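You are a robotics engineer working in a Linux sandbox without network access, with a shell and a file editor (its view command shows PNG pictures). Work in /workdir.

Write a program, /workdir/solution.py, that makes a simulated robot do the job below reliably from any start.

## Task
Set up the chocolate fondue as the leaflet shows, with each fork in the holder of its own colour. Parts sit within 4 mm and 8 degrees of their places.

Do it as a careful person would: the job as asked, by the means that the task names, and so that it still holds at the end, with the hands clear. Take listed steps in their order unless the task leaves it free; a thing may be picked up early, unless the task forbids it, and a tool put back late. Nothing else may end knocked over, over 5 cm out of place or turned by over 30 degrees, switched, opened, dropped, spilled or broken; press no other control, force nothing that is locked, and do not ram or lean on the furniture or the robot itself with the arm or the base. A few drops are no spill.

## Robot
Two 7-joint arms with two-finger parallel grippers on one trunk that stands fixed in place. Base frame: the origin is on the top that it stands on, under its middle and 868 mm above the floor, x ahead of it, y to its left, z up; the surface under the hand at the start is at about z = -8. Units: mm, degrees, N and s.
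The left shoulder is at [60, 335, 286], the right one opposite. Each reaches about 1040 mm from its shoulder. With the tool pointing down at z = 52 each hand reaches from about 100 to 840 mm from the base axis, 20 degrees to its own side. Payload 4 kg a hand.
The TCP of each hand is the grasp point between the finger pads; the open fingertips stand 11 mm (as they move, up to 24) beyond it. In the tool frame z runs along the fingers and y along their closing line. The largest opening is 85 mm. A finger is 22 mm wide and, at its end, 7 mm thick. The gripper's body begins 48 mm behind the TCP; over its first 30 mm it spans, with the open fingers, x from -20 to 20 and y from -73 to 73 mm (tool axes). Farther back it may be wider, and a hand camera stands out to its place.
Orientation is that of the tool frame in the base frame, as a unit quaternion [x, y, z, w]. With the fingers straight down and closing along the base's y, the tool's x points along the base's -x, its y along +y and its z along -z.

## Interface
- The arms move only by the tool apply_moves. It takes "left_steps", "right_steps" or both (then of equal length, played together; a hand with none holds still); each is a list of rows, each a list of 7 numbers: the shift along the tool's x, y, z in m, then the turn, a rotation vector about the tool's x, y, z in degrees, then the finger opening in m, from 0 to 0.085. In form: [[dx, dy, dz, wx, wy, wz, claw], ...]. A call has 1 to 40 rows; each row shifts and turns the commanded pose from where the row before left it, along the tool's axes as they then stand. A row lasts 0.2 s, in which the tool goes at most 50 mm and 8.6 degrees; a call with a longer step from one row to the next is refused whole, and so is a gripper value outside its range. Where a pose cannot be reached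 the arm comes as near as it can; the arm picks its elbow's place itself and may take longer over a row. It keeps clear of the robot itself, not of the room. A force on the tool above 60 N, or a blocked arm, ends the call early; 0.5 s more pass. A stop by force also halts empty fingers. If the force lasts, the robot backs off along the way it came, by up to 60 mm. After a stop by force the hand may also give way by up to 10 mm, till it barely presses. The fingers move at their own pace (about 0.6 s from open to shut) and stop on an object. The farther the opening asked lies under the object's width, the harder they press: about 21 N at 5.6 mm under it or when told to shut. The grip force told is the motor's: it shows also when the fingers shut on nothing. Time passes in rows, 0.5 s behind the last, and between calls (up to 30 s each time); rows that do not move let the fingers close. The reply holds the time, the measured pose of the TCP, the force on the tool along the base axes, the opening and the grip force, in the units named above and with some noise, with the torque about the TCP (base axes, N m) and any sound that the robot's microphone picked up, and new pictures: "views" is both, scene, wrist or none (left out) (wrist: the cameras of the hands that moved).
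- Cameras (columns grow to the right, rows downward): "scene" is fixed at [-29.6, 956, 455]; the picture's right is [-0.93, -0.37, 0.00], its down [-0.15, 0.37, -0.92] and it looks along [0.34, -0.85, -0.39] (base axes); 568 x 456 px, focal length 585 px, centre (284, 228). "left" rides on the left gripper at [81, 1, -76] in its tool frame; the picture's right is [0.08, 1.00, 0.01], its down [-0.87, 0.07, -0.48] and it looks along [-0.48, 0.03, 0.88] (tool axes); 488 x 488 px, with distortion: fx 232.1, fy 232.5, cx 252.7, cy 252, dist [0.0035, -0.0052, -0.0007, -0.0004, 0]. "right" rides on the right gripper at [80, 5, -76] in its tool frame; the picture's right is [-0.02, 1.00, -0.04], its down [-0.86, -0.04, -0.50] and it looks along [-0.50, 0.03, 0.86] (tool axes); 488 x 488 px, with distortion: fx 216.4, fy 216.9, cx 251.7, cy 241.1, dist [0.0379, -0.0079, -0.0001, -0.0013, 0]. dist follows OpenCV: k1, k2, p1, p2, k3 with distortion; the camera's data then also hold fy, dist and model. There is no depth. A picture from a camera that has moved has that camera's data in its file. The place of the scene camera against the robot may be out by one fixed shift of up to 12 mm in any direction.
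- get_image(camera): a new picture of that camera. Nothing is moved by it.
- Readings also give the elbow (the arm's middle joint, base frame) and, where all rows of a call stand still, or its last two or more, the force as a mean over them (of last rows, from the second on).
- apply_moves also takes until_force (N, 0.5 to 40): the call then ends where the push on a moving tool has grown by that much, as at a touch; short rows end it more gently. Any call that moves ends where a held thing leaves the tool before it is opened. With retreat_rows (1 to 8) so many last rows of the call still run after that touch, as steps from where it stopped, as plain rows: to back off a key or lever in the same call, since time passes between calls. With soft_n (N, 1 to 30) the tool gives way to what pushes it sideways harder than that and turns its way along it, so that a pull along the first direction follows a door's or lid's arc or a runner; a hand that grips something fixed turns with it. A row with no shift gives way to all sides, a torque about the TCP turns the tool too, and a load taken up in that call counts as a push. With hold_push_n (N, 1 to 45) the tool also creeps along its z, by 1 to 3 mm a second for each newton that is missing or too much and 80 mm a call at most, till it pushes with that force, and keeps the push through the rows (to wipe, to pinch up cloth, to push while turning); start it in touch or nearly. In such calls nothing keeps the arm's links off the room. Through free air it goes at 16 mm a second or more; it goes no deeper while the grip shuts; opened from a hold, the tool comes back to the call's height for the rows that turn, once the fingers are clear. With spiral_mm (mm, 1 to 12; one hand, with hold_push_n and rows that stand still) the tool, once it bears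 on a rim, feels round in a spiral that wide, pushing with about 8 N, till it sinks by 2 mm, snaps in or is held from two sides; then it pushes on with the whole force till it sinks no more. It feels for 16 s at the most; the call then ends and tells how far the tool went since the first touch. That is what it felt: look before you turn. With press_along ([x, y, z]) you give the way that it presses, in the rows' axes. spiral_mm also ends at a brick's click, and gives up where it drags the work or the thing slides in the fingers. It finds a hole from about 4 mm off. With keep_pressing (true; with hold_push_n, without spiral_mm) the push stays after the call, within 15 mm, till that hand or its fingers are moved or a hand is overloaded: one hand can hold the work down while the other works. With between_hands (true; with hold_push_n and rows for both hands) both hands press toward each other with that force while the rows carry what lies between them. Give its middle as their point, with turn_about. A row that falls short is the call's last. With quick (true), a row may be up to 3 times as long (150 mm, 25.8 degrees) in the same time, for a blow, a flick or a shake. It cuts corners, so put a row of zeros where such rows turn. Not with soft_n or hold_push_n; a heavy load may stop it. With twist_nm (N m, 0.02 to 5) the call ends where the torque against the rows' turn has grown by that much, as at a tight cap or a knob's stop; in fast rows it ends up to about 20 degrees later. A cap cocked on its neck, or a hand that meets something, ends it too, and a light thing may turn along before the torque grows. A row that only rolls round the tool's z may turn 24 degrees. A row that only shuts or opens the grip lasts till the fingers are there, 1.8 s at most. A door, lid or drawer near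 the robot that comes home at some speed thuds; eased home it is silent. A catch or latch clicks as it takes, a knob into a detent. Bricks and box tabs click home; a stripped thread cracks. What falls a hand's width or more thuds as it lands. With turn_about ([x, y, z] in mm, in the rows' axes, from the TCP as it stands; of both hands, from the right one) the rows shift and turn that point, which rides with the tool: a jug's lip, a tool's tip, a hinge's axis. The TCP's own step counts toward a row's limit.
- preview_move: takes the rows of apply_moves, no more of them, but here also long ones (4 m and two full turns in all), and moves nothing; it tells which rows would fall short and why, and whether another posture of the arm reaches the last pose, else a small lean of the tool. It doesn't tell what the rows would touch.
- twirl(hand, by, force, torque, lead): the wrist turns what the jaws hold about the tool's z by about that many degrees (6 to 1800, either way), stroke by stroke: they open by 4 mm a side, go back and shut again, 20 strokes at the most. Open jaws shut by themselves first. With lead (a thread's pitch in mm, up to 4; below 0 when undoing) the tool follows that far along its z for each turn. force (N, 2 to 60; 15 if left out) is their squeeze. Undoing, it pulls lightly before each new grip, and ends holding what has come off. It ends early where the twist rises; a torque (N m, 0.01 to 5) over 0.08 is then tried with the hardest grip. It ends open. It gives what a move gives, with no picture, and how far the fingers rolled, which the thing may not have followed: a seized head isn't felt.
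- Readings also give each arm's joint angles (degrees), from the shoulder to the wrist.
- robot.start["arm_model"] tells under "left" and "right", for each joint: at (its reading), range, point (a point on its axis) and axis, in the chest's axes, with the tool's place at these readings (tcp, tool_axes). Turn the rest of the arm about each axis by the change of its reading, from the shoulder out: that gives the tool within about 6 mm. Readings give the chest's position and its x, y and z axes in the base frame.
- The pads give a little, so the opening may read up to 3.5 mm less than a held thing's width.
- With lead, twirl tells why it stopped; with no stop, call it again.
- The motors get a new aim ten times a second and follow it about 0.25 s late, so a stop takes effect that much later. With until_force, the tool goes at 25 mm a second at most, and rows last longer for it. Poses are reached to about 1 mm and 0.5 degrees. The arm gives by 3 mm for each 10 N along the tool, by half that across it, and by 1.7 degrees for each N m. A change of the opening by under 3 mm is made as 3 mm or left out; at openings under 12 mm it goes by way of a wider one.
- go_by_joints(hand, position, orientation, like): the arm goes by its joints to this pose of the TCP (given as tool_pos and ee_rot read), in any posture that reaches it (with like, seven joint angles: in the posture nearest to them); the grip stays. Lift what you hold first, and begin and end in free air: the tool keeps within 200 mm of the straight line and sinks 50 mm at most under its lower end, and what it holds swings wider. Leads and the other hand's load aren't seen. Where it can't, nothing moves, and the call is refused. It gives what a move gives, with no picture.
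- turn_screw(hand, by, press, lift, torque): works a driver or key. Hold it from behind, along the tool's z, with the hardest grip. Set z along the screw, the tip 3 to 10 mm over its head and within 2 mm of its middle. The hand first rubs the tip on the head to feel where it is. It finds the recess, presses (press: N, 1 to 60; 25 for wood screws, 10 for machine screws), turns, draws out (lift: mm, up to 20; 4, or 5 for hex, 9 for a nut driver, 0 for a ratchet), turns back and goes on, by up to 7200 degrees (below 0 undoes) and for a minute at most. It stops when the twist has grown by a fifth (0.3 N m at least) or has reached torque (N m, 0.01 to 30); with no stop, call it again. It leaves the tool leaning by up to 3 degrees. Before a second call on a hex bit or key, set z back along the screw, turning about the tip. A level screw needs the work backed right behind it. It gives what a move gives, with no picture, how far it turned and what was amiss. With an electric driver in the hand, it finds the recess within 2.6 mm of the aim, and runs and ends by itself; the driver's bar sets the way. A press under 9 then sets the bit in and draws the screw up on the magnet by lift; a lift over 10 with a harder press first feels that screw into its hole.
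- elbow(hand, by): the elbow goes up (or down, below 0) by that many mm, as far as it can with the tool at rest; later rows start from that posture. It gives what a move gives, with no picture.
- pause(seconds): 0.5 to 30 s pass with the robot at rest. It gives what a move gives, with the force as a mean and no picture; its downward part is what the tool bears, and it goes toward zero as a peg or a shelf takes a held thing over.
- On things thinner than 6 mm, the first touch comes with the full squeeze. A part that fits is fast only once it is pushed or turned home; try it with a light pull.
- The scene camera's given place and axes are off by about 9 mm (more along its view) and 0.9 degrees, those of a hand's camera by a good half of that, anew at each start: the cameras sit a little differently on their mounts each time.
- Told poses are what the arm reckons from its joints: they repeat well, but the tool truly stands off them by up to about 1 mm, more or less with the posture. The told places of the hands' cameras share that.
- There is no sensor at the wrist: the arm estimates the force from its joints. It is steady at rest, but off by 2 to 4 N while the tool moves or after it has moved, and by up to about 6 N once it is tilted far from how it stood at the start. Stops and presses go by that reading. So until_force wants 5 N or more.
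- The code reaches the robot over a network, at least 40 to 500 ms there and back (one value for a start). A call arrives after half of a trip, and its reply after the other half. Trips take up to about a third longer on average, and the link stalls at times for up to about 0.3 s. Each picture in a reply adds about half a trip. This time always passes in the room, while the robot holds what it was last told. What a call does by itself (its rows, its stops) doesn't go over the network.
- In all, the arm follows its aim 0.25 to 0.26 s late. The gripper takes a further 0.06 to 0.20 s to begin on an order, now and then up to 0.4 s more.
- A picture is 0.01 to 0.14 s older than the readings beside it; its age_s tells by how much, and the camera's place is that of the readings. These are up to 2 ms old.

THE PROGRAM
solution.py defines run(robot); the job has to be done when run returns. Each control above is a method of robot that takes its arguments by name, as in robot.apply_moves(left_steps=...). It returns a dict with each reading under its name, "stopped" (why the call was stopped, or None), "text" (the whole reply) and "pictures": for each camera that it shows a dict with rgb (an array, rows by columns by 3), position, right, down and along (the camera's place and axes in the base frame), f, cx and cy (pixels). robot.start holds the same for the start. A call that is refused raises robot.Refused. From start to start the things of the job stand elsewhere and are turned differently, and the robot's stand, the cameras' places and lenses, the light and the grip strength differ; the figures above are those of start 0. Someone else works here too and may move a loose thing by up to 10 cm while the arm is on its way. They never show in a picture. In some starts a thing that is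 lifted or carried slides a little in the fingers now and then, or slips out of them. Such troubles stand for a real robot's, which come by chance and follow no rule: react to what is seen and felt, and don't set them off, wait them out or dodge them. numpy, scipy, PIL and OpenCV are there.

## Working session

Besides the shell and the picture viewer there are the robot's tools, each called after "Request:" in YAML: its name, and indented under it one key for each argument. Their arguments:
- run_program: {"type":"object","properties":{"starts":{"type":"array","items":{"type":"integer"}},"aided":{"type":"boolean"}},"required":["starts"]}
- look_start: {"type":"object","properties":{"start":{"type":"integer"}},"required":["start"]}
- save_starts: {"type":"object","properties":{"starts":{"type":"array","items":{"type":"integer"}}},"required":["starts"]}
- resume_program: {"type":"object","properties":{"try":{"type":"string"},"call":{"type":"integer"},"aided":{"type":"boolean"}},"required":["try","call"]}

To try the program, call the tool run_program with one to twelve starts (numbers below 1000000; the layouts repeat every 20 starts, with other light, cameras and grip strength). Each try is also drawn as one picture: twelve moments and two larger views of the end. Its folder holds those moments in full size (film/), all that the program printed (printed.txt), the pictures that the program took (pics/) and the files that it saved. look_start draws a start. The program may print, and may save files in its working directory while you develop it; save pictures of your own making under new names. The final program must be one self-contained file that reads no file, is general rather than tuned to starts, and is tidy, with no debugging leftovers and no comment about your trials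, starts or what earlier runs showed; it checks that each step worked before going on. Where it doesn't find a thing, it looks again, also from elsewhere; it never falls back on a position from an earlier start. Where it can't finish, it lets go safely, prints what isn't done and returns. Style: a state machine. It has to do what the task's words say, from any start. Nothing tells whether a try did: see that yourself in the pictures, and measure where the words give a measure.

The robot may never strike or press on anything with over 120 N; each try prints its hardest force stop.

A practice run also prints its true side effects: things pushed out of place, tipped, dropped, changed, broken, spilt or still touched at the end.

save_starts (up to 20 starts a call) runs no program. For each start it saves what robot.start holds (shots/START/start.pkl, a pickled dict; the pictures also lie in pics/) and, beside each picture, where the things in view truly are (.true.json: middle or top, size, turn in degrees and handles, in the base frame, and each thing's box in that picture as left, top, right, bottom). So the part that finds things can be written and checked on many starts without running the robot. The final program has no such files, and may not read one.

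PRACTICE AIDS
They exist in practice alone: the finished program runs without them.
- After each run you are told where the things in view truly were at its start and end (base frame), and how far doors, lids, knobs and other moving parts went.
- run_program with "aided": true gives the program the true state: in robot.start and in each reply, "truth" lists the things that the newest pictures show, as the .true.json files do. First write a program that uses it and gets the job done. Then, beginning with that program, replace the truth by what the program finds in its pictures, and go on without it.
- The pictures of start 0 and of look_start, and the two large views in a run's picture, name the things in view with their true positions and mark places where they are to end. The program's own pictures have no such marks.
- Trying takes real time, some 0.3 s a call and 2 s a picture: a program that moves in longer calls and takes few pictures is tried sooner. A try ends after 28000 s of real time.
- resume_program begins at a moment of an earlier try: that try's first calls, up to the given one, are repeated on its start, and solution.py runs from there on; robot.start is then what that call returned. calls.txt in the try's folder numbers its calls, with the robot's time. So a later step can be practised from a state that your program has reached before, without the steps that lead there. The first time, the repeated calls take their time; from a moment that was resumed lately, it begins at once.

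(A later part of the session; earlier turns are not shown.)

Request:
run_program:
  starts: [187,188,189,190,191,192,193,194,195,196,197,198]

```text
start 187: the program ran to its end; ended at 980 s after 417 calls; force stops 0; side effects: none; picture: runs/039_start187/film.png
truly, at the start (base frame, mm): burner cup middle [237.0, 287.0, 18.0], turned 79.0 degrees; fuel paste tub middle [235.0, 357.0, 22.0], turned -71.0 degrees; flame ring middle [232.0, 463.0, 14.0], turned -88.0 degrees; iron leg middle [304.0, 262.0, 53.0], turned 15.0 degrees; iron leg middle [332.0, 257.0, 53.0], turned -1.0 degrees; iron leg middle [423.0, 238.0, 53.0], turned 8.0 degrees; pot ring middle [372.0, 383.0, 21.0], turned -90.0 degrees; chocolate pot middle [377.0, -202.0, 38.0], turned 106.0 degrees; green dipping fork middle [243.0, -100.0, 80.0], turned 48.0 degrees; red dipping fork middle [244.0, -158.0, 80.0], turned -90.0 degrees; blue dipping fork middle [243.0, -217.0, 80.0], turned -90.0 degrees; yellow dipping fork middle [243.0, -275.0, 80.0], turned -90.0 degrees; citrus press lever middle [680.0, 640.0, 328.0], turned to -0.0 degrees (shut 0.0, open 65.0); nutcracker lever middle [676.0, 390.0, 220.0], turned to -0.0 degrees (shut 0.0, open 62.0); orange half middle [386.0, 608.0, 25.0], turned 90.0 degrees; leaflet middle [572.0, 24.0, 126.0], turned -90.0 degrees
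truly, at the end (base frame, mm): burner cup middle [299.0, 94.0, 35.0], turned -12.0 degrees; fuel paste tub middle [298.0, 94.0, 43.0], turned -57.0 degrees; flame ring middle [297.0, 93.0, 57.0], turned -173.0 degrees; iron leg middle [358.0, 93.0, 71.0], turned -2.0 degrees; iron leg middle [268.0, 145.0, 71.0], turned 14.0 degrees; iron leg middle [268.0, 41.0, 71.0], turned -143.0 degrees; pot ring middle [294.0, 100.0, 112.0], turned 29.0 degrees; chocolate pot middle [298.0, 67.0, 134.0], turned -90.0 degrees; green dipping fork middle [256.0, -15.0, 98.0], turned 107.0 degrees; red dipping fork middle [335.0, 199.0, 98.0], turned 26.0 degrees; blue dipping fork middle [339.0, -16.0, 98.0], turned 165.0 degrees; yellow dipping fork middle [258.0, 202.0, 98.0], turned 119.0 degrees; juice glass middle [272.0, 703.0, 39.0], turned 90.0 degrees
truly, parts that move: citrus press lever turns from 0 (shut) to 65 (open) degrees: -0 at the start, -0 to -0 on the way, -0 at the end; nutcracker lever turns from 0 (shut) to 62 (open) degrees: -0 at the start, -0 to -0 on the way, -0 at the end; oat flaker crank turns from 0 (shut) to 360 (open) degrees: 0 at the start, 0 to 0 on the way, 0 at the end
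The burner cup may have moved.
The fondue is set up.

start 188: the program ran to its end; ended at 1288 s after 521 calls; force stops 0; side effects: none; picture: runs/039_start188/film.png
truly, at the start (base frame, mm): burner cup middle [210.0, 111.0, 15.0], turned -80.0 degrees; fuel paste tub middle [180.0, 204.0, 19.0], turned -81.0 degrees; flame ring middle [167.0, 341.0, 12.0], turned -156.0 degrees; iron leg middle [297.0, 102.0, 50.0], turned -163.0 degrees; iron leg middle [331.0, 139.0, 50.0], turned 98.0 degrees; iron leg middle [397.0, 103.0, 50.0], turned 55.0 degrees; pot ring middle [331.0, 235.0, 18.0], turned -83.0 degrees; chocolate pot middle [385.0, -274.0, 35.0], turned 128.0 degrees; green dipping fork middle [267.0, -248.0, 76.0], turned -83.0 degrees; red dipping fork middle [273.0, -304.0, 76.0], turned -83.0 degrees; blue dipping fork middle [280.0, -361.0, 76.0], turned -83.0 degrees; yellow dipping fork middle [287.0, -417.0, 76.0], turned -83.0 degrees; nutcracker lever middle [631.0, 288.0, 217.0], turned to -0.0 degrees (shut 0.0, open 62.0); citrus press lever middle [604.0, 537.0, 329.0], turned to -0.0 degrees (shut 0.0, open 65.0); leaflet middle [587.0, -99.0, 124.0], turned -90.0 degrees; nutcracker middle [597.0, 284.0, 32.0], turned -83.0 degrees
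truly, at the end (base frame, mm): burner cup middle [296.0, -54.0, 32.0], turned 121.0 degrees; flame ring middle [295.0, -54.0, 53.0], turned -128.0 degrees; iron leg middle [260.0, -8.0, 67.0], turned -142.0 degrees; iron leg middle [354.0, -48.0, 67.0], turned 46.0 degrees; iron leg middle [272.0, -108.0, 67.0], turned -90.0 degrees; pot ring middle [290.0, -48.0, 106.0], turned -142.0 degrees; chocolate pot middle [298.0, -81.0, 129.0], turned -82.0 degrees; green dipping fork middle [268.0, -165.0, 93.0], turned -61.0 degrees; red dipping fork middle [318.0, 53.0, 93.0], turned -154.0 degrees; blue dipping fork middle [348.0, -155.0, 93.0], turned -45.0 degrees; yellow dipping fork middle [247.0, 44.0, 93.0], turned 122.0 degrees; raclette pan middle [84.0, 737.0, 2.0], turned 7.0 degrees; raclette pan middle [278.0, 760.0, 2.0], turned 7.0 degrees
truly, parts that move: nutcracker lever turns from 0 (shut) to 62 (open) degrees: -0 at the start, -0 to -0 on the way, -0 at the end; citrus press lever turns from 0 (shut) to 65 (open) degrees: -0 at the start, -0 to -0 on the way, -0 at the end; oat flaker crank turns from 0 (shut) to 360 (open) degrees: 0 at the start, 0 to 0 on the way, 0 at the end
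pot ring: stopped in row 6 (right hand): the held thing left the tool; the commanded pose is now the measured one
The fondue is set up.

start 189: the program ran to its end; ended at 1232 s after 510 calls; force stops 0; side effects: none; picture: runs/039_start189/film.png
truly, at the start (base frame, mm): burner cup middle [201.0, 194.0, 20.0], turned 137.0 degrees; fuel paste tub middle [243.0, 285.0, 24.0], turned 147.0 degrees; flame ring middle [216.0, 353.0, 17.0], turned 30.0 degrees; iron leg middle [287.0, 168.0, 57.0], turned 98.0 degrees; iron leg middle [344.0, 153.0, 57.0], turned -171.0 degrees; iron leg middle [377.0, 171.0, 57.0], turned 173.0 degrees; pot ring middle [346.0, 279.0, 23.0], turned -84.0 degrees; chocolate pot middle [428.0, -395.0, 41.0], turned 113.0 degrees; green dipping fork middle [271.0, -218.0, 85.0], turned 120.0 degrees; red dipping fork middle [272.0, -291.0, 85.0], turned -84.0 degrees; blue dipping fork middle [278.0, -351.0, 85.0], turned -84.0 degrees; yellow dipping fork middle [284.0, -411.0, 85.0], turned -84.0 degrees; nutcracker lever middle [641.0, 308.0, 201.0], turned to -0.0 degrees (shut 0.0, open 62.0); citrus press lever middle [624.0, 557.0, 326.0], turned to -0.0 degrees (shut 0.0, open 65.0); granite base middle [302.0, -27.0, 36.0], turned -84.0 degrees; fondue board middle [321.0, -25.0, 21.0], turned -84.0 degrees
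truly, at the end (base frame, mm): burner cup middle [302.0, -27.0, 38.0], turned 158.0 degrees; flame ring middle [302.0, -27.0, 61.0], turned 51.0 degrees; iron leg middle [276.0, -83.0, 75.0], turned -50.0 degrees; iron leg middle [363.0, -21.0, 75.0], turned -30.0 degrees; iron leg middle [265.0, 24.0, 75.0], turned -104.0 degrees; pot ring middle [298.0, -36.0, 117.0], turned 156.0 degrees; chocolate pot middle [306.0, -55.0, 141.0], turned -83.0 degrees; green dipping fork middle [270.0, -142.0, 103.0], turned -124.0 degrees; red dipping fork middle [329.0, 86.0, 103.0], turned -139.0 degrees; blue dipping fork middle [355.0, -135.0, 103.0], turned -165.0 degrees; yellow dipping fork middle [252.0, 78.0, 103.0], turned -62.0 degrees; raclette pan middle [207.0, 779.0, 6.0], turned 6.0 degrees; raclette pan middle [304.0, 788.0, 6.0], turned 6.0 degrees
truly, parts that move: nutcracker lever turns from 0 (shut) to 62 (open) degrees: -0 at the start, -0 to -0 on the way, -0 at the end; citrus press lever turns from 0 (shut) to 65 (open) degrees: -0 at the start, -0 to -0 on the way, -0 at the end; nut mill crank turns from 0 (shut) to 360 (open) degrees: 0 at the start, 0 to 0 on the way, 0 at the end; oat flaker crank turns from 0 (shut) to 360 (open) degrees: 0 at the start, 0 to 0 on the way, 0 at the end
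leg 3: stopped in row 5 (right hand): the held thing left the tool; the commanded pose is now the measured one
The fondue is set up.

start 190: the program ran to its end; ended at 1069 s after 404 calls; force stops 0; side effects: none; picture: runs/039_start190/film.png
truly, at the start (base frame, mm): burner cup middle [246.0, 383.0, 20.0], turned 88.0 degrees; fuel paste tub middle [216.0, 232.0, 24.0], turned 128.0 degrees; flame ring middle [197.0, 164.0, 16.0], turned 12.0 degrees; iron leg middle [258.0, 162.0, 56.0], turned 83.0 degrees; iron leg middle [292.0, 135.0, 56.0], turned -123.0 degrees; iron leg middle [377.0, 129.0, 56.0], turned -52.0 degrees; pot ring middle [313.0, 274.0, 23.0], turned -85.0 degrees; chocolate pot middle [344.0, -383.0, 40.0], turned -134.0 degrees; green dipping fork middle [230.0, -229.0, 83.0], turned -85.0 degrees; red dipping fork middle [235.0, -288.0, 83.0], turned -85.0 degrees; blue dipping fork middle [240.0, -347.0, 83.0], turned -85.0 degrees; yellow dipping fork middle [246.0, -406.0, 83.0], turned -85.0 degrees; citrus press lever middle [596.0, 554.0, 340.0], turned to -0.0 degrees (shut 0.0, open 65.0); nutcracker lever middle [612.0, 305.0, 217.0], turned to -0.0 degrees (shut 0.0, open 62.0); leaflet middle [544.0, -70.0, 128.0], turned -87.0 degrees; granite base middle [266.0, -27.0, 35.0], turned -85.0 degrees
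truly, at the end (base frame, mm): burner cup middle [267.0, -26.0, 37.0], turned 139.0 degrees; flame ring middle [266.0, -27.0, 60.0], turned -131.0 degrees; iron leg middle [327.0, -22.0, 74.0], turned 104.0 degrees; iron leg middle [231.0, 23.0, 74.0], turned -101.0 degrees; iron leg middle [240.0, -82.0, 74.0], turned 147.0 degrees; pot ring middle [261.0, -20.0, 115.0], turned 35.0 degrees; chocolate pot middle [268.0, -53.0, 138.0], turned -86.0 degrees; green dipping fork middle [236.0, -138.0, 101.0], turned 53.0 degrees; red dipping fork middle [295.0, 90.0, 101.0], turned -63.0 degrees; blue dipping fork middle [318.0, -135.0, 101.0], turned -50.0 degrees; yellow dipping fork middle [219.0, 77.0, 101.0], turned 86.0 degrees; raclette pan middle [177.0, 779.0, 6.0], turned 5.0 degrees; raclette pan middle [275.0, 788.0, 6.0], turned 5.0 degrees; orange half middle [289.0, 662.0, 26.0], turned 95.0 degrees
truly, parts that move: citrus press lever turns from 0 (shut) to 65 (open) degrees: -0 at the start, -0 to -0 on the way, -0 at the end; nutcracker lever turns from 0 (shut) to 62 (open) degrees: -0 at the start, -0 to -0 on the way, -0 at the end; nut mill crank turns from 0 (shut) to 360 (open) degrees: 0 at the start, 0 to 0 on the way, 0 at the end; oat flaker crank turns from 0 (shut) to 360 (open) degrees: 0 at the start, 0 to 0 on the way, 0 at the end
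The fondue is set up.

start 191: the program ran to its end; ended at 928 s after 401 calls; force stops 0; side effects: none; picture: runs/039_start191/film.png
truly, at the start (base frame, mm): burner cup middle [401.0, 331.0, 19.0], turned 30.0 degrees; fuel paste tub middle [267.0, 398.0, 18.0], turned 66.0 degrees; flame ring middle [292.0, 303.0, 16.0], turned 154.0 degrees; iron leg middle [325.0, 151.0, 54.0], turned 106.0 degrees; iron leg middle [375.0, 143.0, 54.0], turned 123.0 degrees; iron leg middle [436.0, 101.0, 54.0], turned -124.0 degrees; pot ring middle [395.0, 240.0, 22.0], turned -96.0 degrees; chocolate pot middle [319.0, -403.0, 39.0], turned -126.0 degrees; green dipping fork middle [225.0, -212.0, 79.0], turned -96.0 degrees; red dipping fork middle [219.0, -268.0, 79.0], turned -96.0 degrees; blue dipping fork middle [213.0, -323.0, 79.0], turned -96.0 degrees; yellow dipping fork middle [207.0, -379.0, 79.0], turned -96.0 degrees; leaflet middle [555.0, -148.0, 128.0], turned -96.0 degrees; citrus press lever middle [728.0, 475.0, 326.0], turned to -0.0 degrees (shut 0.0, open 65.0); granite base middle [296.0, -32.0, 34.0], turned -96.0 degrees; fondue board middle [315.0, -34.0, 20.0], turned -96.0 degrees
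truly, at the end (base frame, mm): burner cup middle [297.0, -31.0, 36.0], turned 84.0 degrees; flame ring middle [297.0, -31.0, 57.0], turned 39.0 degrees; iron leg middle [354.0, -38.0, 70.0], turned 118.0 degrees; iron leg middle [262.0, -78.0, 70.0], turned 95.0 degrees; pot ring middle [293.0, -24.0, 110.0], turned 24.0 degrees; chocolate pot middle [294.0, -56.0, 132.0], turned -96.0 degrees; green dipping fork middle [250.0, -131.0, 96.0], turned 61.0 degrees; red dipping fork middle [345.0, 71.0, 96.0], turned -87.0 degrees; blue dipping fork middle [325.0, -140.0, 96.0], turned -162.0 degrees; yellow dipping fork middle [268.0, 79.0, 96.0], turned 108.0 degrees; oat flaker crank middle [655.0, -562.0, 93.0], turned to 0.0 degrees (shut 0.0, open 360.0); raclette pan middle [267.0, 787.0, 6.0], turned -6.0 degrees
truly, parts that move: citrus press lever turns from 0 (shut) to 65 (open) degrees: -0 at the start, -0 to -0 on the way, -0 at the end; nutcracker lever turns from 0 (shut) to 62 (open) degrees: -0 at the start, -0 to -0 on the way, -0 at the end; oat flaker crank turns from 0 (shut) to 360 (open) degrees: 0 at the start, 0 to 0 on the way, 0 at the end
The fondue is set up.

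start 192: the program ran to its end; ended at 966 s after 405 calls; force stops 0; side effects: none; picture: runs/039_start192/film.png
truly, at the start (base frame, mm): burner cup middle [229.0, 210.0, 19.0], turned 32.0 degrees; fuel paste tub middle [246.0, 276.0, 22.0], turned -179.0 degrees; flame ring middle [237.0, 348.0, 15.0], turned -150.0 degrees; iron leg middle [276.0, 176.0, 53.0], turned -31.0 degrees; iron leg middle [337.0, 208.0, 53.0], turned 108.0 degrees; iron leg middle [376.0, 187.0, 53.0], turned 148.0 degrees; pot ring middle [344.0, 313.0, 21.0], turned -43.0 degrees; chocolate pot middle [390.0, -262.0, 38.0], turned -95.0 degrees; green dipping fork middle [284.0, -168.0, 78.0], turned -83.0 degrees; red dipping fork middle [290.0, -223.0, 78.0], turned -83.0 degrees; blue dipping fork middle [297.0, -279.0, 78.0], turned -83.0 degrees; yellow dipping fork middle [303.0, -334.0, 78.0], turned -83.0 degrees; nutcracker lever middle [643.0, 364.0, 202.0], turned to -0.0 degrees (shut 0.0, open 62.0); citrus press lever middle [620.0, 613.0, 325.0], turned to -0.0 degrees (shut 0.0, open 65.0); granite base middle [312.0, 22.0, 33.0], turned -83.0 degrees; fondue board middle [331.0, 24.0, 20.0], turned -83.0 degrees
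truly, at the end (base frame, mm): burner cup middle [313.0, 22.0, 35.0], turned -22.0 degrees; fuel paste tub middle [313.0, 22.0, 43.0], turned 94.0 degrees; flame ring middle [311.0, 22.0, 56.0], turned -130.0 degrees; iron leg middle [290.0, -31.0, 70.0], turned -9.0 degrees; iron leg middle [370.0, 29.0, 70.0], turned 132.0 degrees; iron leg middle [278.0, 68.0, 70.0], turned 170.0 degrees; pot ring middle [309.0, 14.0, 108.0], turned 157.0 degrees; chocolate pot middle [316.0, -3.0, 130.0], turned -82.0 degrees; green dipping fork middle [285.0, -86.0, 95.0], turned 118.0 degrees; red dipping fork middle [335.0, 128.0, 95.0], turned -123.0 degrees; blue dipping fork middle [364.0, -78.0, 95.0], turned -62.0 degrees; yellow dipping fork middle [260.0, 120.0, 95.0], turned 103.0 degrees; juice glass middle [209.0, 624.0, 36.0], turned 97.0 degrees; orange half middle [315.0, 707.0, 26.0], turned 97.0 degrees
truly, parts that move: nutcracker lever turns from 0 (shut) to 62 (open) degrees: -0 at the start, -0 to -0 on the way, -0 at the end; citrus press lever turns from 0 (shut) to 65 (open) degrees: -0 at the start, -0 to -0 on the way, -0 at the end; oat flaker crank turns from 0 (shut) to 360 (open) degrees: 0 at the start, 0 to 0 on the way, 0 at the end
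fuel tub: it slipped out of the fingers
The fondue is set up.

start 193: the program ran to its end; ended at 1363 s after 515 calls; force stops 0; side effects: none; picture: runs/039_start193/film.png
truly, at the start (base frame, mm): burner cup middle [225.0, 338.0, 20.0], turned -21.0 degrees; fuel paste tub middle [228.0, 511.0, 19.0], turned 77.0 degrees; flame ring middle [211.0, 266.0, 17.0], turned -143.0 degrees; iron leg middle [305.0, 226.0, 56.0], turned -113.0 degrees; iron leg middle [363.0, 227.0, 56.0], turned 130.0 degrees; iron leg middle [423.0, 238.0, 56.0], turned -18.0 degrees; pot ring middle [338.0, 382.0, 23.0], turned 78.0 degrees; chocolate pot middle [399.0, -252.0, 40.0], turned 113.0 degrees; green dipping fork middle [256.0, -117.0, 82.0], turned -88.0 degrees; red dipping fork middle [258.0, -175.0, 82.0], turned -88.0 degrees; blue dipping fork middle [260.0, -232.0, 82.0], turned -88.0 degrees; yellow dipping fork middle [263.0, -304.0, 82.0], turned 40.0 degrees; granite base middle [301.0, 76.0, 36.0], turned -88.0 degrees; fondue board middle [321.0, 77.0, 21.0], turned -88.0 degrees; leaflet middle [584.0, 71.0, 129.0], turned -94.0 degrees; citrus press lever middle [656.0, 639.0, 320.0], turned to -0.0 degrees (shut 0.0, open 65.0)
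truly, at the end (base frame, mm): burner cup middle [302.0, 76.0, 38.0], turned -4.0 degrees; fuel paste tub middle [302.0, 76.0, 45.0], turned 51.0 degrees; flame ring middle [302.0, 77.0, 59.0], turned -128.0 degrees; iron leg middle [270.0, 127.0, 73.0], turned -96.0 degrees; iron leg middle [361.0, 78.0, 73.0], turned 88.0 degrees; iron leg middle [274.0, 24.0, 73.0], turned -166.0 degrees; pot ring middle [297.0, 85.0, 113.0], turned 31.0 degrees; chocolate pot middle [302.0, 51.0, 136.0], turned -89.0 degrees; green dipping fork middle [270.0, -32.0, 99.0], turned -42.0 degrees; red dipping fork middle [334.0, 183.0, 99.0], turned 33.0 degrees; blue dipping fork middle [341.0, -28.0, 99.0], turned -133.0 degrees; yellow dipping fork middle [257.0, 184.0, 99.0], turned -106.0 degrees
truly, parts that move: citrus press lever turns from 0 (shut) to 65 (open) degrees: -0 at the start, -0 to -0 on the way, -0 at the end; nutcracker lever turns from 0 (shut) to 62 (open) degrees: -0 at the start, -0 to -0 on the way, -0 at the end; oat flaker crank turns from 0 (shut) to 360 (open) degrees: 0 at the start, 0 to 0 on the way, 0 at the end
The fondue is set up.

start 194: the program ran to its end; ended at 1454 s after 630 calls; force stops 0; side effects: none; picture: runs/039_start194/film.png
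truly, at the start (base frame, mm): burner cup middle [218.0, 156.0, 21.0], turned -12.0 degrees; fuel paste tub middle [231.0, 282.0, 25.0], turned -116.0 degrees; flame ring middle [334.0, 323.0, 18.0], turned -133.0 degrees; iron leg middle [282.0, 107.0, 56.0], turned 105.0 degrees; iron leg middle [315.0, 116.0, 56.0], turned 10.0 degrees; iron leg middle [387.0, 76.0, 56.0], turned -135.0 degrees; pot ring middle [355.0, 218.0, 24.0], turned -95.0 degrees; chocolate pot middle [359.0, -371.0, 41.0], turned -142.0 degrees; red dipping fork middle [195.0, -292.0, 81.0], turned -95.0 degrees; blue dipping fork middle [190.0, -347.0, 81.0], turned -95.0 degrees; yellow dipping fork middle [186.0, -403.0, 81.0], turned -95.0 degrees; leaflet middle [524.0, -97.0, 131.0], turned -94.0 degrees; nutcracker lever middle [655.0, 215.0, 199.0], turned to -0.0 degrees (shut 0.0, open 62.0); nut mill crank middle [668.0, -197.0, 95.0], turned to 0.0 degrees (shut 0.0, open 360.0); granite base middle [264.0, -55.0, 36.0], turned -95.0 degrees; fondue board middle [283.0, -56.0, 22.0], turned -95.0 degrees
truly, at the end (base frame, mm): burner cup middle [265.0, -54.0, 38.0], turned -78.0 degrees; flame ring middle [265.0, -55.0, 59.0], turned -45.0 degrees; iron leg middle [240.0, -3.0, 72.0], turned 115.0 degrees; iron leg middle [322.0, -60.0, 72.0], turned 171.0 degrees; iron leg middle [232.0, -102.0, 72.0], turned -158.0 degrees; pot ring middle [260.0, -62.0, 111.0], turned 146.0 degrees; chocolate pot middle [262.0, -83.0, 133.0], turned -95.0 degrees; green dipping fork middle [217.0, -157.0, 98.0], turned -139.0 degrees; red dipping fork middle [309.0, 43.0, 98.0], turned -83.0 degrees; blue dipping fork middle [296.0, -161.0, 98.0], turned -130.0 degrees; yellow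 dipping fork middle [234.0, 53.0, 98.0], turned 127.0 degrees; oat flaker crank middle [638.0, -576.0, 95.0], turned to 0.0 degrees (shut 0.0, open 360.0); raclette pan middle [213.0, 763.0, 9.0], turned -5.0 degrees; raclette pan middle [311.0, 755.0, 9.0], turned -5.0 degrees
truly, parts that move: nutcracker lever turns from 0 (shut) to 62 (open) degrees: -0 at the start, -0 to -0 on the way, -0 at the end; nut mill crank turns from 0 (shut) to 360 (open) degrees: 0 at the start, 0 to 0 on the way, 0 at the end; citrus press lever turns from 0 (shut) to 65 (open) degrees: -0 at the start, -0 to -0 on the way, -0 at the end; oat flaker crank turns from 0 (shut) to 360 (open) degrees: 0 at the start, 0 to 0 on the way, 0 at the end; linen drawer slides from 0 (shut) to 361 (open) mm: 0 at the start, 0 to 0 on the way, 0 at the end; fondue fork drawer slides from 0 (shut) to 361 (open) mm: 0 at the start, 0 to 0 on the way, 0 at the end
The fuel tub may have moved.
fuel tub: it slipped out of the fingers
leg 1: stopped in row 10 (right hand): the held thing left the tool; the commanded pose is now the measured one
The fondue is set up.

start 195: the program ran to its end; ended at 1082 s after 452 calls; force stops 0; side effects: none; picture: runs/039_start195/film.png
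truly, at the start (base frame, mm): burner cup middle [203.0, 257.0, 17.0], turned -64.0 degrees; fuel paste tub middle [206.0, 338.0, 20.0], turned -8.0 degrees; flame ring middle [201.0, 467.0, 13.0], turned -36.0 degrees; iron leg middle [281.0, 227.0, 51.0], turned 41.0 degrees; iron leg middle [313.0, 244.0, 51.0], turned 143.0 degrees; iron leg middle [405.0, 239.0, 51.0], turned -124.0 degrees; pot ring middle [324.0, 385.0, 19.0], turned 83.0 degrees; chocolate pot middle [424.0, -264.0, 36.0], turned 79.0 degrees; green dipping fork middle [256.0, -109.0, 77.0], turned -85.0 degrees; red dipping fork middle [261.0, -165.0, 77.0], turned -85.0 degrees; blue dipping fork middle [266.0, -221.0, 77.0], turned -85.0 degrees; yellow dipping fork middle [271.0, -276.0, 77.0], turned -85.0 degrees; citrus press lever middle [616.0, 664.0, 335.0], turned to -0.0 degrees (shut 0.0, open 65.0); leaflet middle [561.0, 114.0, 126.0], turned -87.0 degrees; granite base middle [290.0, 81.0, 31.0], turned -85.0 degrees; fondue board middle [308.0, 83.0, 17.0], turned -85.0 degrees
truly, at the end (base frame, mm): burner cup middle [291.0, 82.0, 33.0], turned -133.0 degrees; flame ring middle [290.0, 80.0, 54.0], turned 5.0 degrees; iron leg middle [348.0, 87.0, 68.0], turned 1.0 degrees; iron leg middle [256.0, 129.0, 68.0], turned 148.0 degrees; pot ring middle [285.0, 88.0, 107.0], turned 36.0 degrees; chocolate pot middle [291.0, 57.0, 129.0], turned -87.0 degrees; green dipping fork middle [265.0, -25.0, 94.0], turned -79.0 degrees; red dipping fork middle [319.0, 191.0, 94.0], turned -114.0 degrees; blue dipping fork middle [334.0, -18.0, 94.0], turned 101.0 degrees; yellow dipping fork middle [244.0, 179.0, 94.0], turned 87.0 degrees; juice glass middle [202.0, 686.0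, 37.0], turned 95.0 degrees; orange half middle [310.0, 770.0, 24.0], turned 95.0 degrees; orange half middle [318.0, 686.0, 24.0], turned 95.0 degrees; juice glass middle [195.0, 582.0, 37.0], turned 107.0 degrees
truly, parts that move: citrus press lever turns from 0 (shut) to 65 (open) degrees: -0 at the start, -0 to -0 on the way, -0 at the end; nutcracker lever turns from 0 (shut) to 62 (open) degrees: -0 at the start, -0 to -0 on the way, -0 at the end; oat flaker crank turns from 0 (shut) to 360 (open) degrees: 0 at the start, 0 to 0 on the way, 0 at the end
The fondue is set up.

start 196: the program ran to its end; ended at 1326 s after 486 calls; force stops 0; side effects: none; picture: runs/039_start196/film.png
truly, at the start (base frame, mm): burner cup middle [267.0, 338.0, 19.0], turned -81.0 degrees; fuel paste tub middle [258.0, 454.0, 23.0], turned -176.0 degrees; flame ring middle [323.0, 432.0, 16.0], turned -33.0 degrees; iron leg middle [289.0, 209.0, 55.0], turned 61.0 degrees; iron leg middle [353.0, 198.0, 55.0], turned 106.0 degrees; iron leg middle [417.0, 229.0, 55.0], turned -142.0 degrees; pot ring middle [382.0, 332.0, 22.0], turned -41.0 degrees; chocolate pot middle [452.0, -314.0, 40.0], turned 12.0 degrees; green dipping fork middle [255.0, -153.0, 82.0], turned -90.0 degrees; red dipping fork middle [255.0, -211.0, 82.0], turned -90.0 degrees; blue dipping fork middle [255.0, -269.0, 82.0], turned -90.0 degrees; yellow dipping fork middle [254.0, -327.0, 82.0], turned -90.0 degrees; citrus press lever middle [690.0, 589.0, 331.0], turned to -0.0 degrees (shut 0.0, open 65.0); nutcracker lever middle [680.0, 339.0, 200.0], turned to -0.0 degrees (shut 0.0, open 62.0); orange half middle [396.0, 559.0, 26.0], turned 90.0 degrees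; orange half middle [396.0, 640.0, 26.0], turned 90.0 degrees
truly, at the end (base frame, mm): burner cup middle [309.0, 41.0, 37.0], turned 23.0 degrees; fuel paste tub middle [308.0, 41.0, 45.0], turned 41.0 degrees; flame ring middle [308.0, 41.0, 59.0], turned -135.0 degrees; iron leg middle [370.0, 41.0, 73.0], turned 61.0 degrees; iron leg middle [279.0, 93.0, 73.0], turned 149.0 degrees; iron leg middle [278.0, -11.0, 73.0], turned 128.0 degrees; pot ring middle [305.0, 33.0, 114.0], turned 150.0 degrees; chocolate pot middle [309.0, 15.0, 136.0], turned -91.0 degrees; green dipping fork middle [267.0, -67.0, 100.0], turned 133.0 degrees; red dipping fork middle [348.0, 153.0, 100.0], turned -58.0 degrees; blue dipping fork middle [345.0, -67.0, 100.0], turned -120.0 degrees; yellow dipping fork middle [269.0, 153.0, 100.0], turned 90.0 degrees
truly, parts that move: citrus press lever turns from 0 (shut) to 65 (open) degrees: -0 at the start, -0 to -0 on the way, -0 at the end; nutcracker lever turns from 0 (shut) to 62 (open) degrees: -0 at the start, -0 to -0 on the way, -0 at the end; nut mill crank turns from 0 (shut) to 360 (open) degrees: 0 at the start, 0 to 0 on the way, 0 at the end; oat flaker crank turns from 0 (shut) to 360 (open) degrees: 0 at the start, 0 to 0 on the way, 0 at the end
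fuel tub: stopped in row 6 (right hand): the held thing left the tool; the commanded pose is now the measured one
The fondue is set up.

start 197: the program ran to its end; ended at 1033 s after 433 calls; force stops 0; side effects: none; picture: runs/039_start197/film.png
truly, at the start (base frame, mm): burner cup middle [230.0, 455.0, 19.0], turned 154.0 degrees; fuel paste tub middle [238.0, 341.0, 23.0], turned -165.0 degrees; flame ring middle [315.0, 479.0, 16.0], turned 152.0 degrees; iron leg middle [274.0, 254.0, 55.0], turned 135.0 degrees; iron leg middle [371.0, 248.0, 55.0], turned 101.0 degrees; iron leg middle [407.0, 233.0, 55.0], turned 70.0 degrees; pot ring middle [370.0, 373.0, 22.0], turned -91.0 degrees; chocolate pot middle [407.0, -232.0, 40.0], turned -58.0 degrees; green dipping fork middle [235.0, -106.0, 82.0], turned -91.0 degrees; red dipping fork middle [234.0, -164.0, 82.0], turned -91.0 degrees; blue dipping fork middle [240.0, -232.0, 82.0], turned 1.0 degrees; yellow dipping fork middle [231.0, -280.0, 82.0], turned -91.0 degrees; citrus press lever middle [683.0, 627.0, 338.0], turned to -0.0 degrees (shut 0.0, open 65.0); nutcracker lever middle [672.0, 378.0, 217.0], turned to -0.0 degrees (shut 0.0, open 62.0); orange half middle [387.0, 603.0, 26.0], turned 89.0 degrees; orange half middle [389.0, 683.0, 26.0], turned 89.0 degrees
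truly, at the end (base frame, mm): burner cup middle [292.0, 85.0, 37.0], turned 60.0 degrees; flame ring middle [291.0, 85.0, 58.0], turned 44.0 degrees; iron leg middle [261.0, 34.0, 72.0], turned 134.0 degrees; iron leg middle [263.0, 138.0, 72.0], turned 56.0 degrees; iron leg middle [352.0, 84.0, 72.0], turned 99.0 degrees; pot ring middle [287.0, 78.0, 113.0], turned 148.0 degrees; chocolate pot middle [292.0, 60.0, 136.0], turned -91.0 degrees; green dipping fork middle [254.0, -22.0, 99.0], turned -78.0 degrees; red dipping fork middle [335.0, 195.0, 99.0], turned -125.0 degrees; blue dipping fork middle [326.0, -22.0, 99.0], turned 74.0 degrees; yellow dipping fork middle [254.0, 196.0, 99.0], turned 133.0 degrees; juice glass middle [274.0, 696.0, 39.0], turned 89.0 degrees
truly, parts that move: citrus press lever turns from 0 (shut) to 65 (open) degrees: -0 at the start, -0 to -0 on the way, -0 at the end; nutcracker lever turns from 0 (shut) to 62 (open) degrees: -0 at the start, -0 to -0 on the way, -0 at the end; oat flaker crank turns from 0 (shut) to 360 (open) degrees: 0 at the start, 0 to 0 on the way, 0 at the end
The fondue is set up.

start 198: the program ran to its end; ended at 932 s after 406 calls; force stops 0; side effects: none; picture: runs/039_start198/film.png
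truly, at the start (base frame, mm): burner cup middle [247.0, 353.0, 20.0], turned 79.0 degrees; fuel paste tub middle [213.0, 265.0, 24.0], turned -165.0 degrees; flame ring middle [209.0, 183.0, 16.0], turned 65.0 degrees; iron leg middle [279.0, 136.0, 55.0], turned 70.0 degrees; iron leg middle [325.0, 156.0, 55.0], turned 33.0 degrees; iron leg middle [392.0, 160.0, 55.0], turned 13.0 degrees; pot ring middle [345.0, 256.0, 23.0], turned -90.0 degrees; chocolate pot middle [207.0, -487.0, 35.0], turned -173.0 degrees; green dipping fork middle [225.0, -225.0, 82.0], turned -90.0 degrees; red dipping fork middle [225.0, -282.0, 82.0], turned -90.0 degrees; blue dipping fork middle [226.0, -340.0, 82.0], turned -90.0 degrees; yellow dipping fork middle [226.0, -398.0, 82.0], turned -90.0 degrees; citrus press lever middle [652.0, 521.0, 342.0], turned to -0.0 degrees (shut 0.0, open 65.0); nutcracker lever middle [644.0, 271.0, 205.0], turned to -0.0 degrees (shut 0.0, open 62.0); leaflet middle [538.0, -50.0, 128.0], turned -89.0 degrees; granite base middle [276.0, -32.0, 35.0], turned -90.0 degrees
truly, at the end (base frame, mm): burner cup middle [276.0, -31.0, 37.0], turned 124.0 degrees; flame ring middle [277.0, -32.0, 59.0], turned 0.0 degrees; iron leg middle [246.0, 20.0, 73.0], turned 86.0 degrees; iron leg middle [247.0, -84.0, 73.0], turned 63.0 degrees; iron leg middle [335.0, -31.0, 73.0], turned 43.0 degrees; pot ring middle [272.0, -24.0, 113.0], turned 30.0 degrees; chocolate pot middle [276.0, -58.0, 136.0], turned -89.0 degrees; green dipping fork middle [241.0, -139.0, 99.0], turned 45.0 degrees; red dipping fork middle [314.0, 78.0, 99.0], turned -74.0 degrees; blue dipping fork middle [313.0, -139.0, 99.0], turned -104.0 degrees; yellow dipping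 fork middle [235.0, 77.0, 99.0], turned 106.0 degrees; raclette pan middle [252.0, 779.0, 7.0], turned 0.0 degrees
truly, parts that move: citrus press lever turns from 0 (shut) to 65 (open) degrees: -0 at the start, -0 to -0 on the way, -0 at the end; nutcracker lever turns from 0 (shut) to 62 (open) degrees: -0 at the start, -0 to -0 on the way, -0 at the end; oat flaker crank turns from 0 (shut) to 360 (open) degrees: 0 at the start, 0 to 0 on the way, 0 at the end
The fondue is set up.
```

```bash
cd /workdir && cat remeasure.py && timeout 560 python3 remeasure.py 039
```

```text
import sys,glob,json,pickle
from core import *
B=pickle.load(open('bases_mean.pkl','rb'))
MOUNT=Pose(np.array([80.,2,-76]),Rotation.from_matrix(np.array([[0,1,0],[-.866,0,-.5],[-.5,0,.866]]).T).as_matrix())
def load(f):
    p=json.load(open(f[:-3]+'json')); p['rgb']=cv2.imread(f)[...,::-1]
    cam=Pose(np.array(p['position']),Rotation.from_matrix(np.array([p['right'],p['down'],p['along']]).T).as_matrix())
    return View(p,cam@MOUNT.inverse(),85)
tiles=[]
for d in sorted(glob.glob(f'runs/{sys.argv[1]}_start*')):
    n=int(d.split('start')[1]); fs=sorted(glob.glob(d+'/pics/*.png'),key=lambda f:int(f.split('/')[-1].split('_')[0]))
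    fs=[f for f in fs if not f.split('/')[-1].startswith('000')]
    hand=fs[-1].split('_')[-1][:-4]; hf=[f for f in fs if hand in f]
    cal=[load(f) for f in (hf[1:9] if hand=='left' else hf[:8])]; cal=cal[3:]+cal[:3]
    x,y,z,yaw,s=B[n%20]; slab=Pose(np.array([x,y,z]),spin(yaw))
    m,own,level=calibrate(cal,slab); slab.p[2]=level; w=white_balance(cal,slab)
    for v,e in zip(cal,own): v.adjust(m+e,w)
    base=Base(cal,slab); views=[load(f) for f in hf[-4:]]
    for v in views: v.adjust(m,w); base.anchor(v)
    F=Fondue.__new__(Fondue); F.bases={'left':base}; F.arm=Arm(None,'left'); F.glass=[];F.loose=[]; F.steps=leaflet_steps(base)
    for st in F.steps: st.placed=Item(st.kind,base.pose@Pose(st.spot))
    o=[]
    for st in F.steps[-5:]:
        p=F.confirm(st.placed,views,(2,2,2,2,2,3))
        if not p: o.append(st.name+' ??'); continue
        off=base.pose.inverse()@p; h=st.kind.height/2*UP
        o.append(f"{st.name[:3]} foot {norm(off.p-st.spot):.1f} mid {norm(off(h)-st.spot-h):.1f} lean {off.lean:.1f}"+(f" yaw {off.yaw:.1f}" if st.name=='pot' else ''))
    print(n,hand,' | '.join(o),flush=True)
    t=cv2.imread(hf[-2]); t=cv2.resize(t[20:400,54:434],(330,330)); cv2.putText(t,str(n),(5,20),0,.7,(0,255,255),2); tiles.append(t)
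while len(tiles)%4: tiles.append(0*tiles[0])
cv2.imwrite(f'ends_{sys.argv[1]}.png',np.vstack([np.hstack(tiles[k:k+4]) for k in range(0,len(tiles),4)]))
187 right pot foot 1.2 mid 1.1 lean 0.3 yaw 0.5 | red foot 0.2 mid 2.9 lean 2.3 | yel foot 0.5 mid 2.6 lean 1.8 | gre foot 0.6 mid 2.6 lean 1.7 | blu foot 0.5 mid 2.5 lean 1.6
188 right pot foot 1.0 mid 1.3 lean 0.7 yaw 0.9 | red foot 0.3 mid 3.3 lean 2.5 | yel foot 0.3 mid 2.7 lean 1.9 | gre foot 0.3 mid 3.0 lean 2.5 | blu foot 1.1 mid 2.9 lean 2.2
189 right pot foot 1.3 mid 1.2 lean 0.5 yaw 2.4 | red foot 0.9 mid 2.8 lean 1.4 | yel foot 0.3 mid 2.7 lean 1.9 | gre foot 0.6 mid 2.8 lean 1.9 | blu foot 0.8 mid 2.8 lean 2.1
190 right pot foot 1.4 mid 1.2 lean 0.5 yaw -0.7 | red foot 0.2 mid 3.0 lean 2.2 | yel foot 0.1 mid 3.2 lean 2.4 | gre foot 0.8 mid 2.5 lean 2.4 | blu foot 0.9 mid 3.0 lean 2.2
191 left pot foot 1.0 mid 1.0 lean 0.4 yaw 0.7 | red foot 0.6 mid 2.5 lean 1.6 | yel foot 0.4 mid 2.6 lean 1.9 | gre foot 0.8 mid 1.9 lean 2.0 | blu foot 0.6 mid 2.6 lean 1.7
192 right pot foot 1.2 mid 1.1 lean 0.4 yaw 1.6 | red foot 0.6 mid 2.9 lean 1.9 | yel foot 0.3 mid 3.0 lean 2.2 | gre foot 0.5 mid 2.4 lean 2.1 | blu foot 0.7 mid 2.6 lean 2.3
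193 right pot foot 1.4 mid 1.3 lean 0.3 yaw -0.9 | red foot 0.5 mid 2.8 lean 1.8 | yel foot 0.4 mid 2.9 lean 2.0 | gre foot 0.4 mid 3.0 lean 2.1 | blu foot 0.5 mid 2.9 lean 1.8
194 left pot foot 2.7 mid 2.5 lean 0.4 yaw -0.8 | red foot 0.3 mid 2.7 lean 1.9 | yel foot 0.6 mid 2.3 lean 1.4 | gre foot 0.7 mid 2.8 lean 2.0 | blu foot 0.7 mid 2.2 lean 2.3
195 left pot foot 1.0 mid 1.2 lean 0.6 yaw -1.9 | red foot 0.6 mid 2.5 lean 1.6 | yel foot 0.4 mid 3.0 lean 2.2 | gre foot 0.4 mid 2.8 lean 2.1 | blu foot 0.4 mid 3.1 lean 2.2
196 right pot foot 0.9 mid 0.9 lean 0.2 yaw -0.5 | red foot 0.2 mid 3.3 lean 2.4 | yel foot 0.9 mid 3.1 lean 2.5 | gre foot 0.5 mid 3.0 lean 2.0 | blu foot 1.0 mid 3.0 lean 2.2
197 left pot foot 1.1 mid 1.2 lean 0.5 yaw 0.2 | red foot 0.7 mid 3.1 lean 2.2 | yel foot 0.8 mid 2.8 lean 1.6 | gre foot 0.2 mid 2.6 lean 2.1 | blu foot 1.3 mid 2.8 lean 1.9
198 right pot foot 0.8 mid 0.6 lean 0.9 yaw 0.6 | red foot 0.7 mid 2.6 lean 1.4 | yel foot 0.7 mid 2.3 lean 2.3 | gre foot 0.7 mid 2.8 lean 1.7 | blu foot 1.4 mid 2.9 lean 1.8
```

```bash
cd /workdir && cat endchk.py | head -60; head -c 600 e031.txt
```

```text
import pickle,sys,numpy as np
from core import *
B=pickle.load(open('bases_mean.pkl','rb'))
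SG={'g':(1,-1),'b':(1,1),'r':(-1,1),'y':(-1,-1)}
A=[]
for l in open(sys.argv[1]):
    w=l.split(); n=int(w[0]); x,y,z,yaw,s=B[n%20]; b=Pose(np.array([x,y,z]),spin(yaw)); o=[]
    for c,px,py in zip(w[1::3],w[2::3],w[3::3]):
        d=b.inverse()([float(px),float(py),0])[:2]-np.array(SG[c])*(110.2,39.4)*s; o.append(f'{c} {norm(d):.1f} {d.round(1)}'); A.append([norm(d),*(d*SG[c])])
    print(n,' | '.join(o))
A=np.array(A); print(A.mean(0),A.std(0))
163 g 242 -76 r 308 140 b 318 -73 y 233 134
164 g 266 -167 r 330 63 b 349 -161 y 251 53
165 g 246 -128 r 347 76 b 325 -136 y 268 84
166 g 240 -92 r 333 113 b 310 -99 y 256 121
167 g 256 -15 r 335 199 b 339 -17 y 257 202
168 g 268 -164 r 319 58 b 342 -155 y 243 49
169 g 270 -143 r 329 91 b 355 -133 y 249 83
170 r 293 88 b 313 -132 y 219 77
171 g 251 -132 r 347 70 b 320 -139
172 g 285 -86 r 335 131 b 358 -76 y 261 123
173 r 336 185 b 347 -30 y 258 185
174 g 217 -156 r 309 48 b 291 -160 y 234 53
```

```bash
cd /workdir && cat > e039.txt <<E
187 g 256 -15 r 335 199 b 339 -16 y 258 202
188 g 268 -165 r 318 53 b 348 -155 y 247 44
189 g 270 -142 r 329 86 b 355 -135 y 252 78
190 g 236 -138 r 295 90 b 318 -135 y 219 77
191 g 250 -131 r 345 71 b 325 -140 y 268 79
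192 g 285 -86 r 335 128 b 364 -78 y 260 120
193 g 270 -32 r 334 183 b 341 -28 y 257 184
194 g 217 -157 r 309 43 b 296 -161 y 234 53
195 g 265 -25 r 319 191 b 334 -18 y 244 179
196 g 267 -67 r 348 153 b 345 -67 y 269 153
197 g 254 -22 r 335 195 b 326 -22 y 254 196
198 g 241 -139 r 314 78 b 313 -139 y 235 77
E
python3 endchk.py e039.txt
```

```text
187 g 2.9 [-0.1 -2.9] | r 3.4 [ 2.3 -2.6] | b 2.7 [0.4 2.6] | y 2.1 [-0.3 -2.1]
188 g 2.7 [ 0.9 -2.5] | r 2.8 [ 1.7 -2.3] | b 2.6 [0.6 2.6] | y 2.7 [2.1 1.7]
189 g 2.8 [-0.5 -2.7] | r 2.8 [ 2.2 -1.7] | b 2.7 [0.9 2.5] | y 2.8 [2.6 0.9]
190 g 2.8 [-2.8 -0.1] | r 3.7 [-3.7  0. ] | b 3.2 [1.5 2.8] | y 3.2 [2.4 2.1]
191 g 2.4 [-0.9  2.2] | r 2.9 [-2.8  0.7] | b 3.0 [0.1 3. ] | y 3.3 [-2.7 -2. ]
192 g 2.6 [ 0.3 -2.6] | r 2.3 [ 1.1 -2. ] | b 3.1 [1.7 2.6] | y 3.3 [ 0.2 -3.3]
193 g 3.0 [-0.2  3. ] | r 2.8 [ 1.8 -2.1] | b 3.1 [-1.6 -2.7] | y 3.0 [-1.9 -2.3]
194 g 2.4 [ 1.3 -2. ] | r 2.8 [ 2.8 -0.5] | b 2.8 [-1.   2.6] | y 2.1 [-1.3 -1.6]
195 g 2.7 [-0.8  2.6] | r 2.6 [-2.   1.6] | b 3.1 [-1.4 -2.7] | y 3.0 [3.  0.5]
196 g 2.9 [-0.3 -2.9] | r 3.5 [-3.5 -0.4] | b 2.6 [-0.6 -2.5] | y 3.6 [-3.1 -1.7]
197 g 2.8 [0.7 2.7] | r 2.8 [-1.8  2.1] | b 2.7 [-0.8 -2.6] | y 2.1 [-1.2 -1.7]
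198 g 2.8 [-1.1  2.6] | r 2.7 [-2.6  0.7] | b 2.3 [-0.5 -2.2] | y 2.8 [-2.3 -1.5]
[2.8288789  0.05859826 0.27814768] [0.36237175 1.80435094 2.1902938 ]
```

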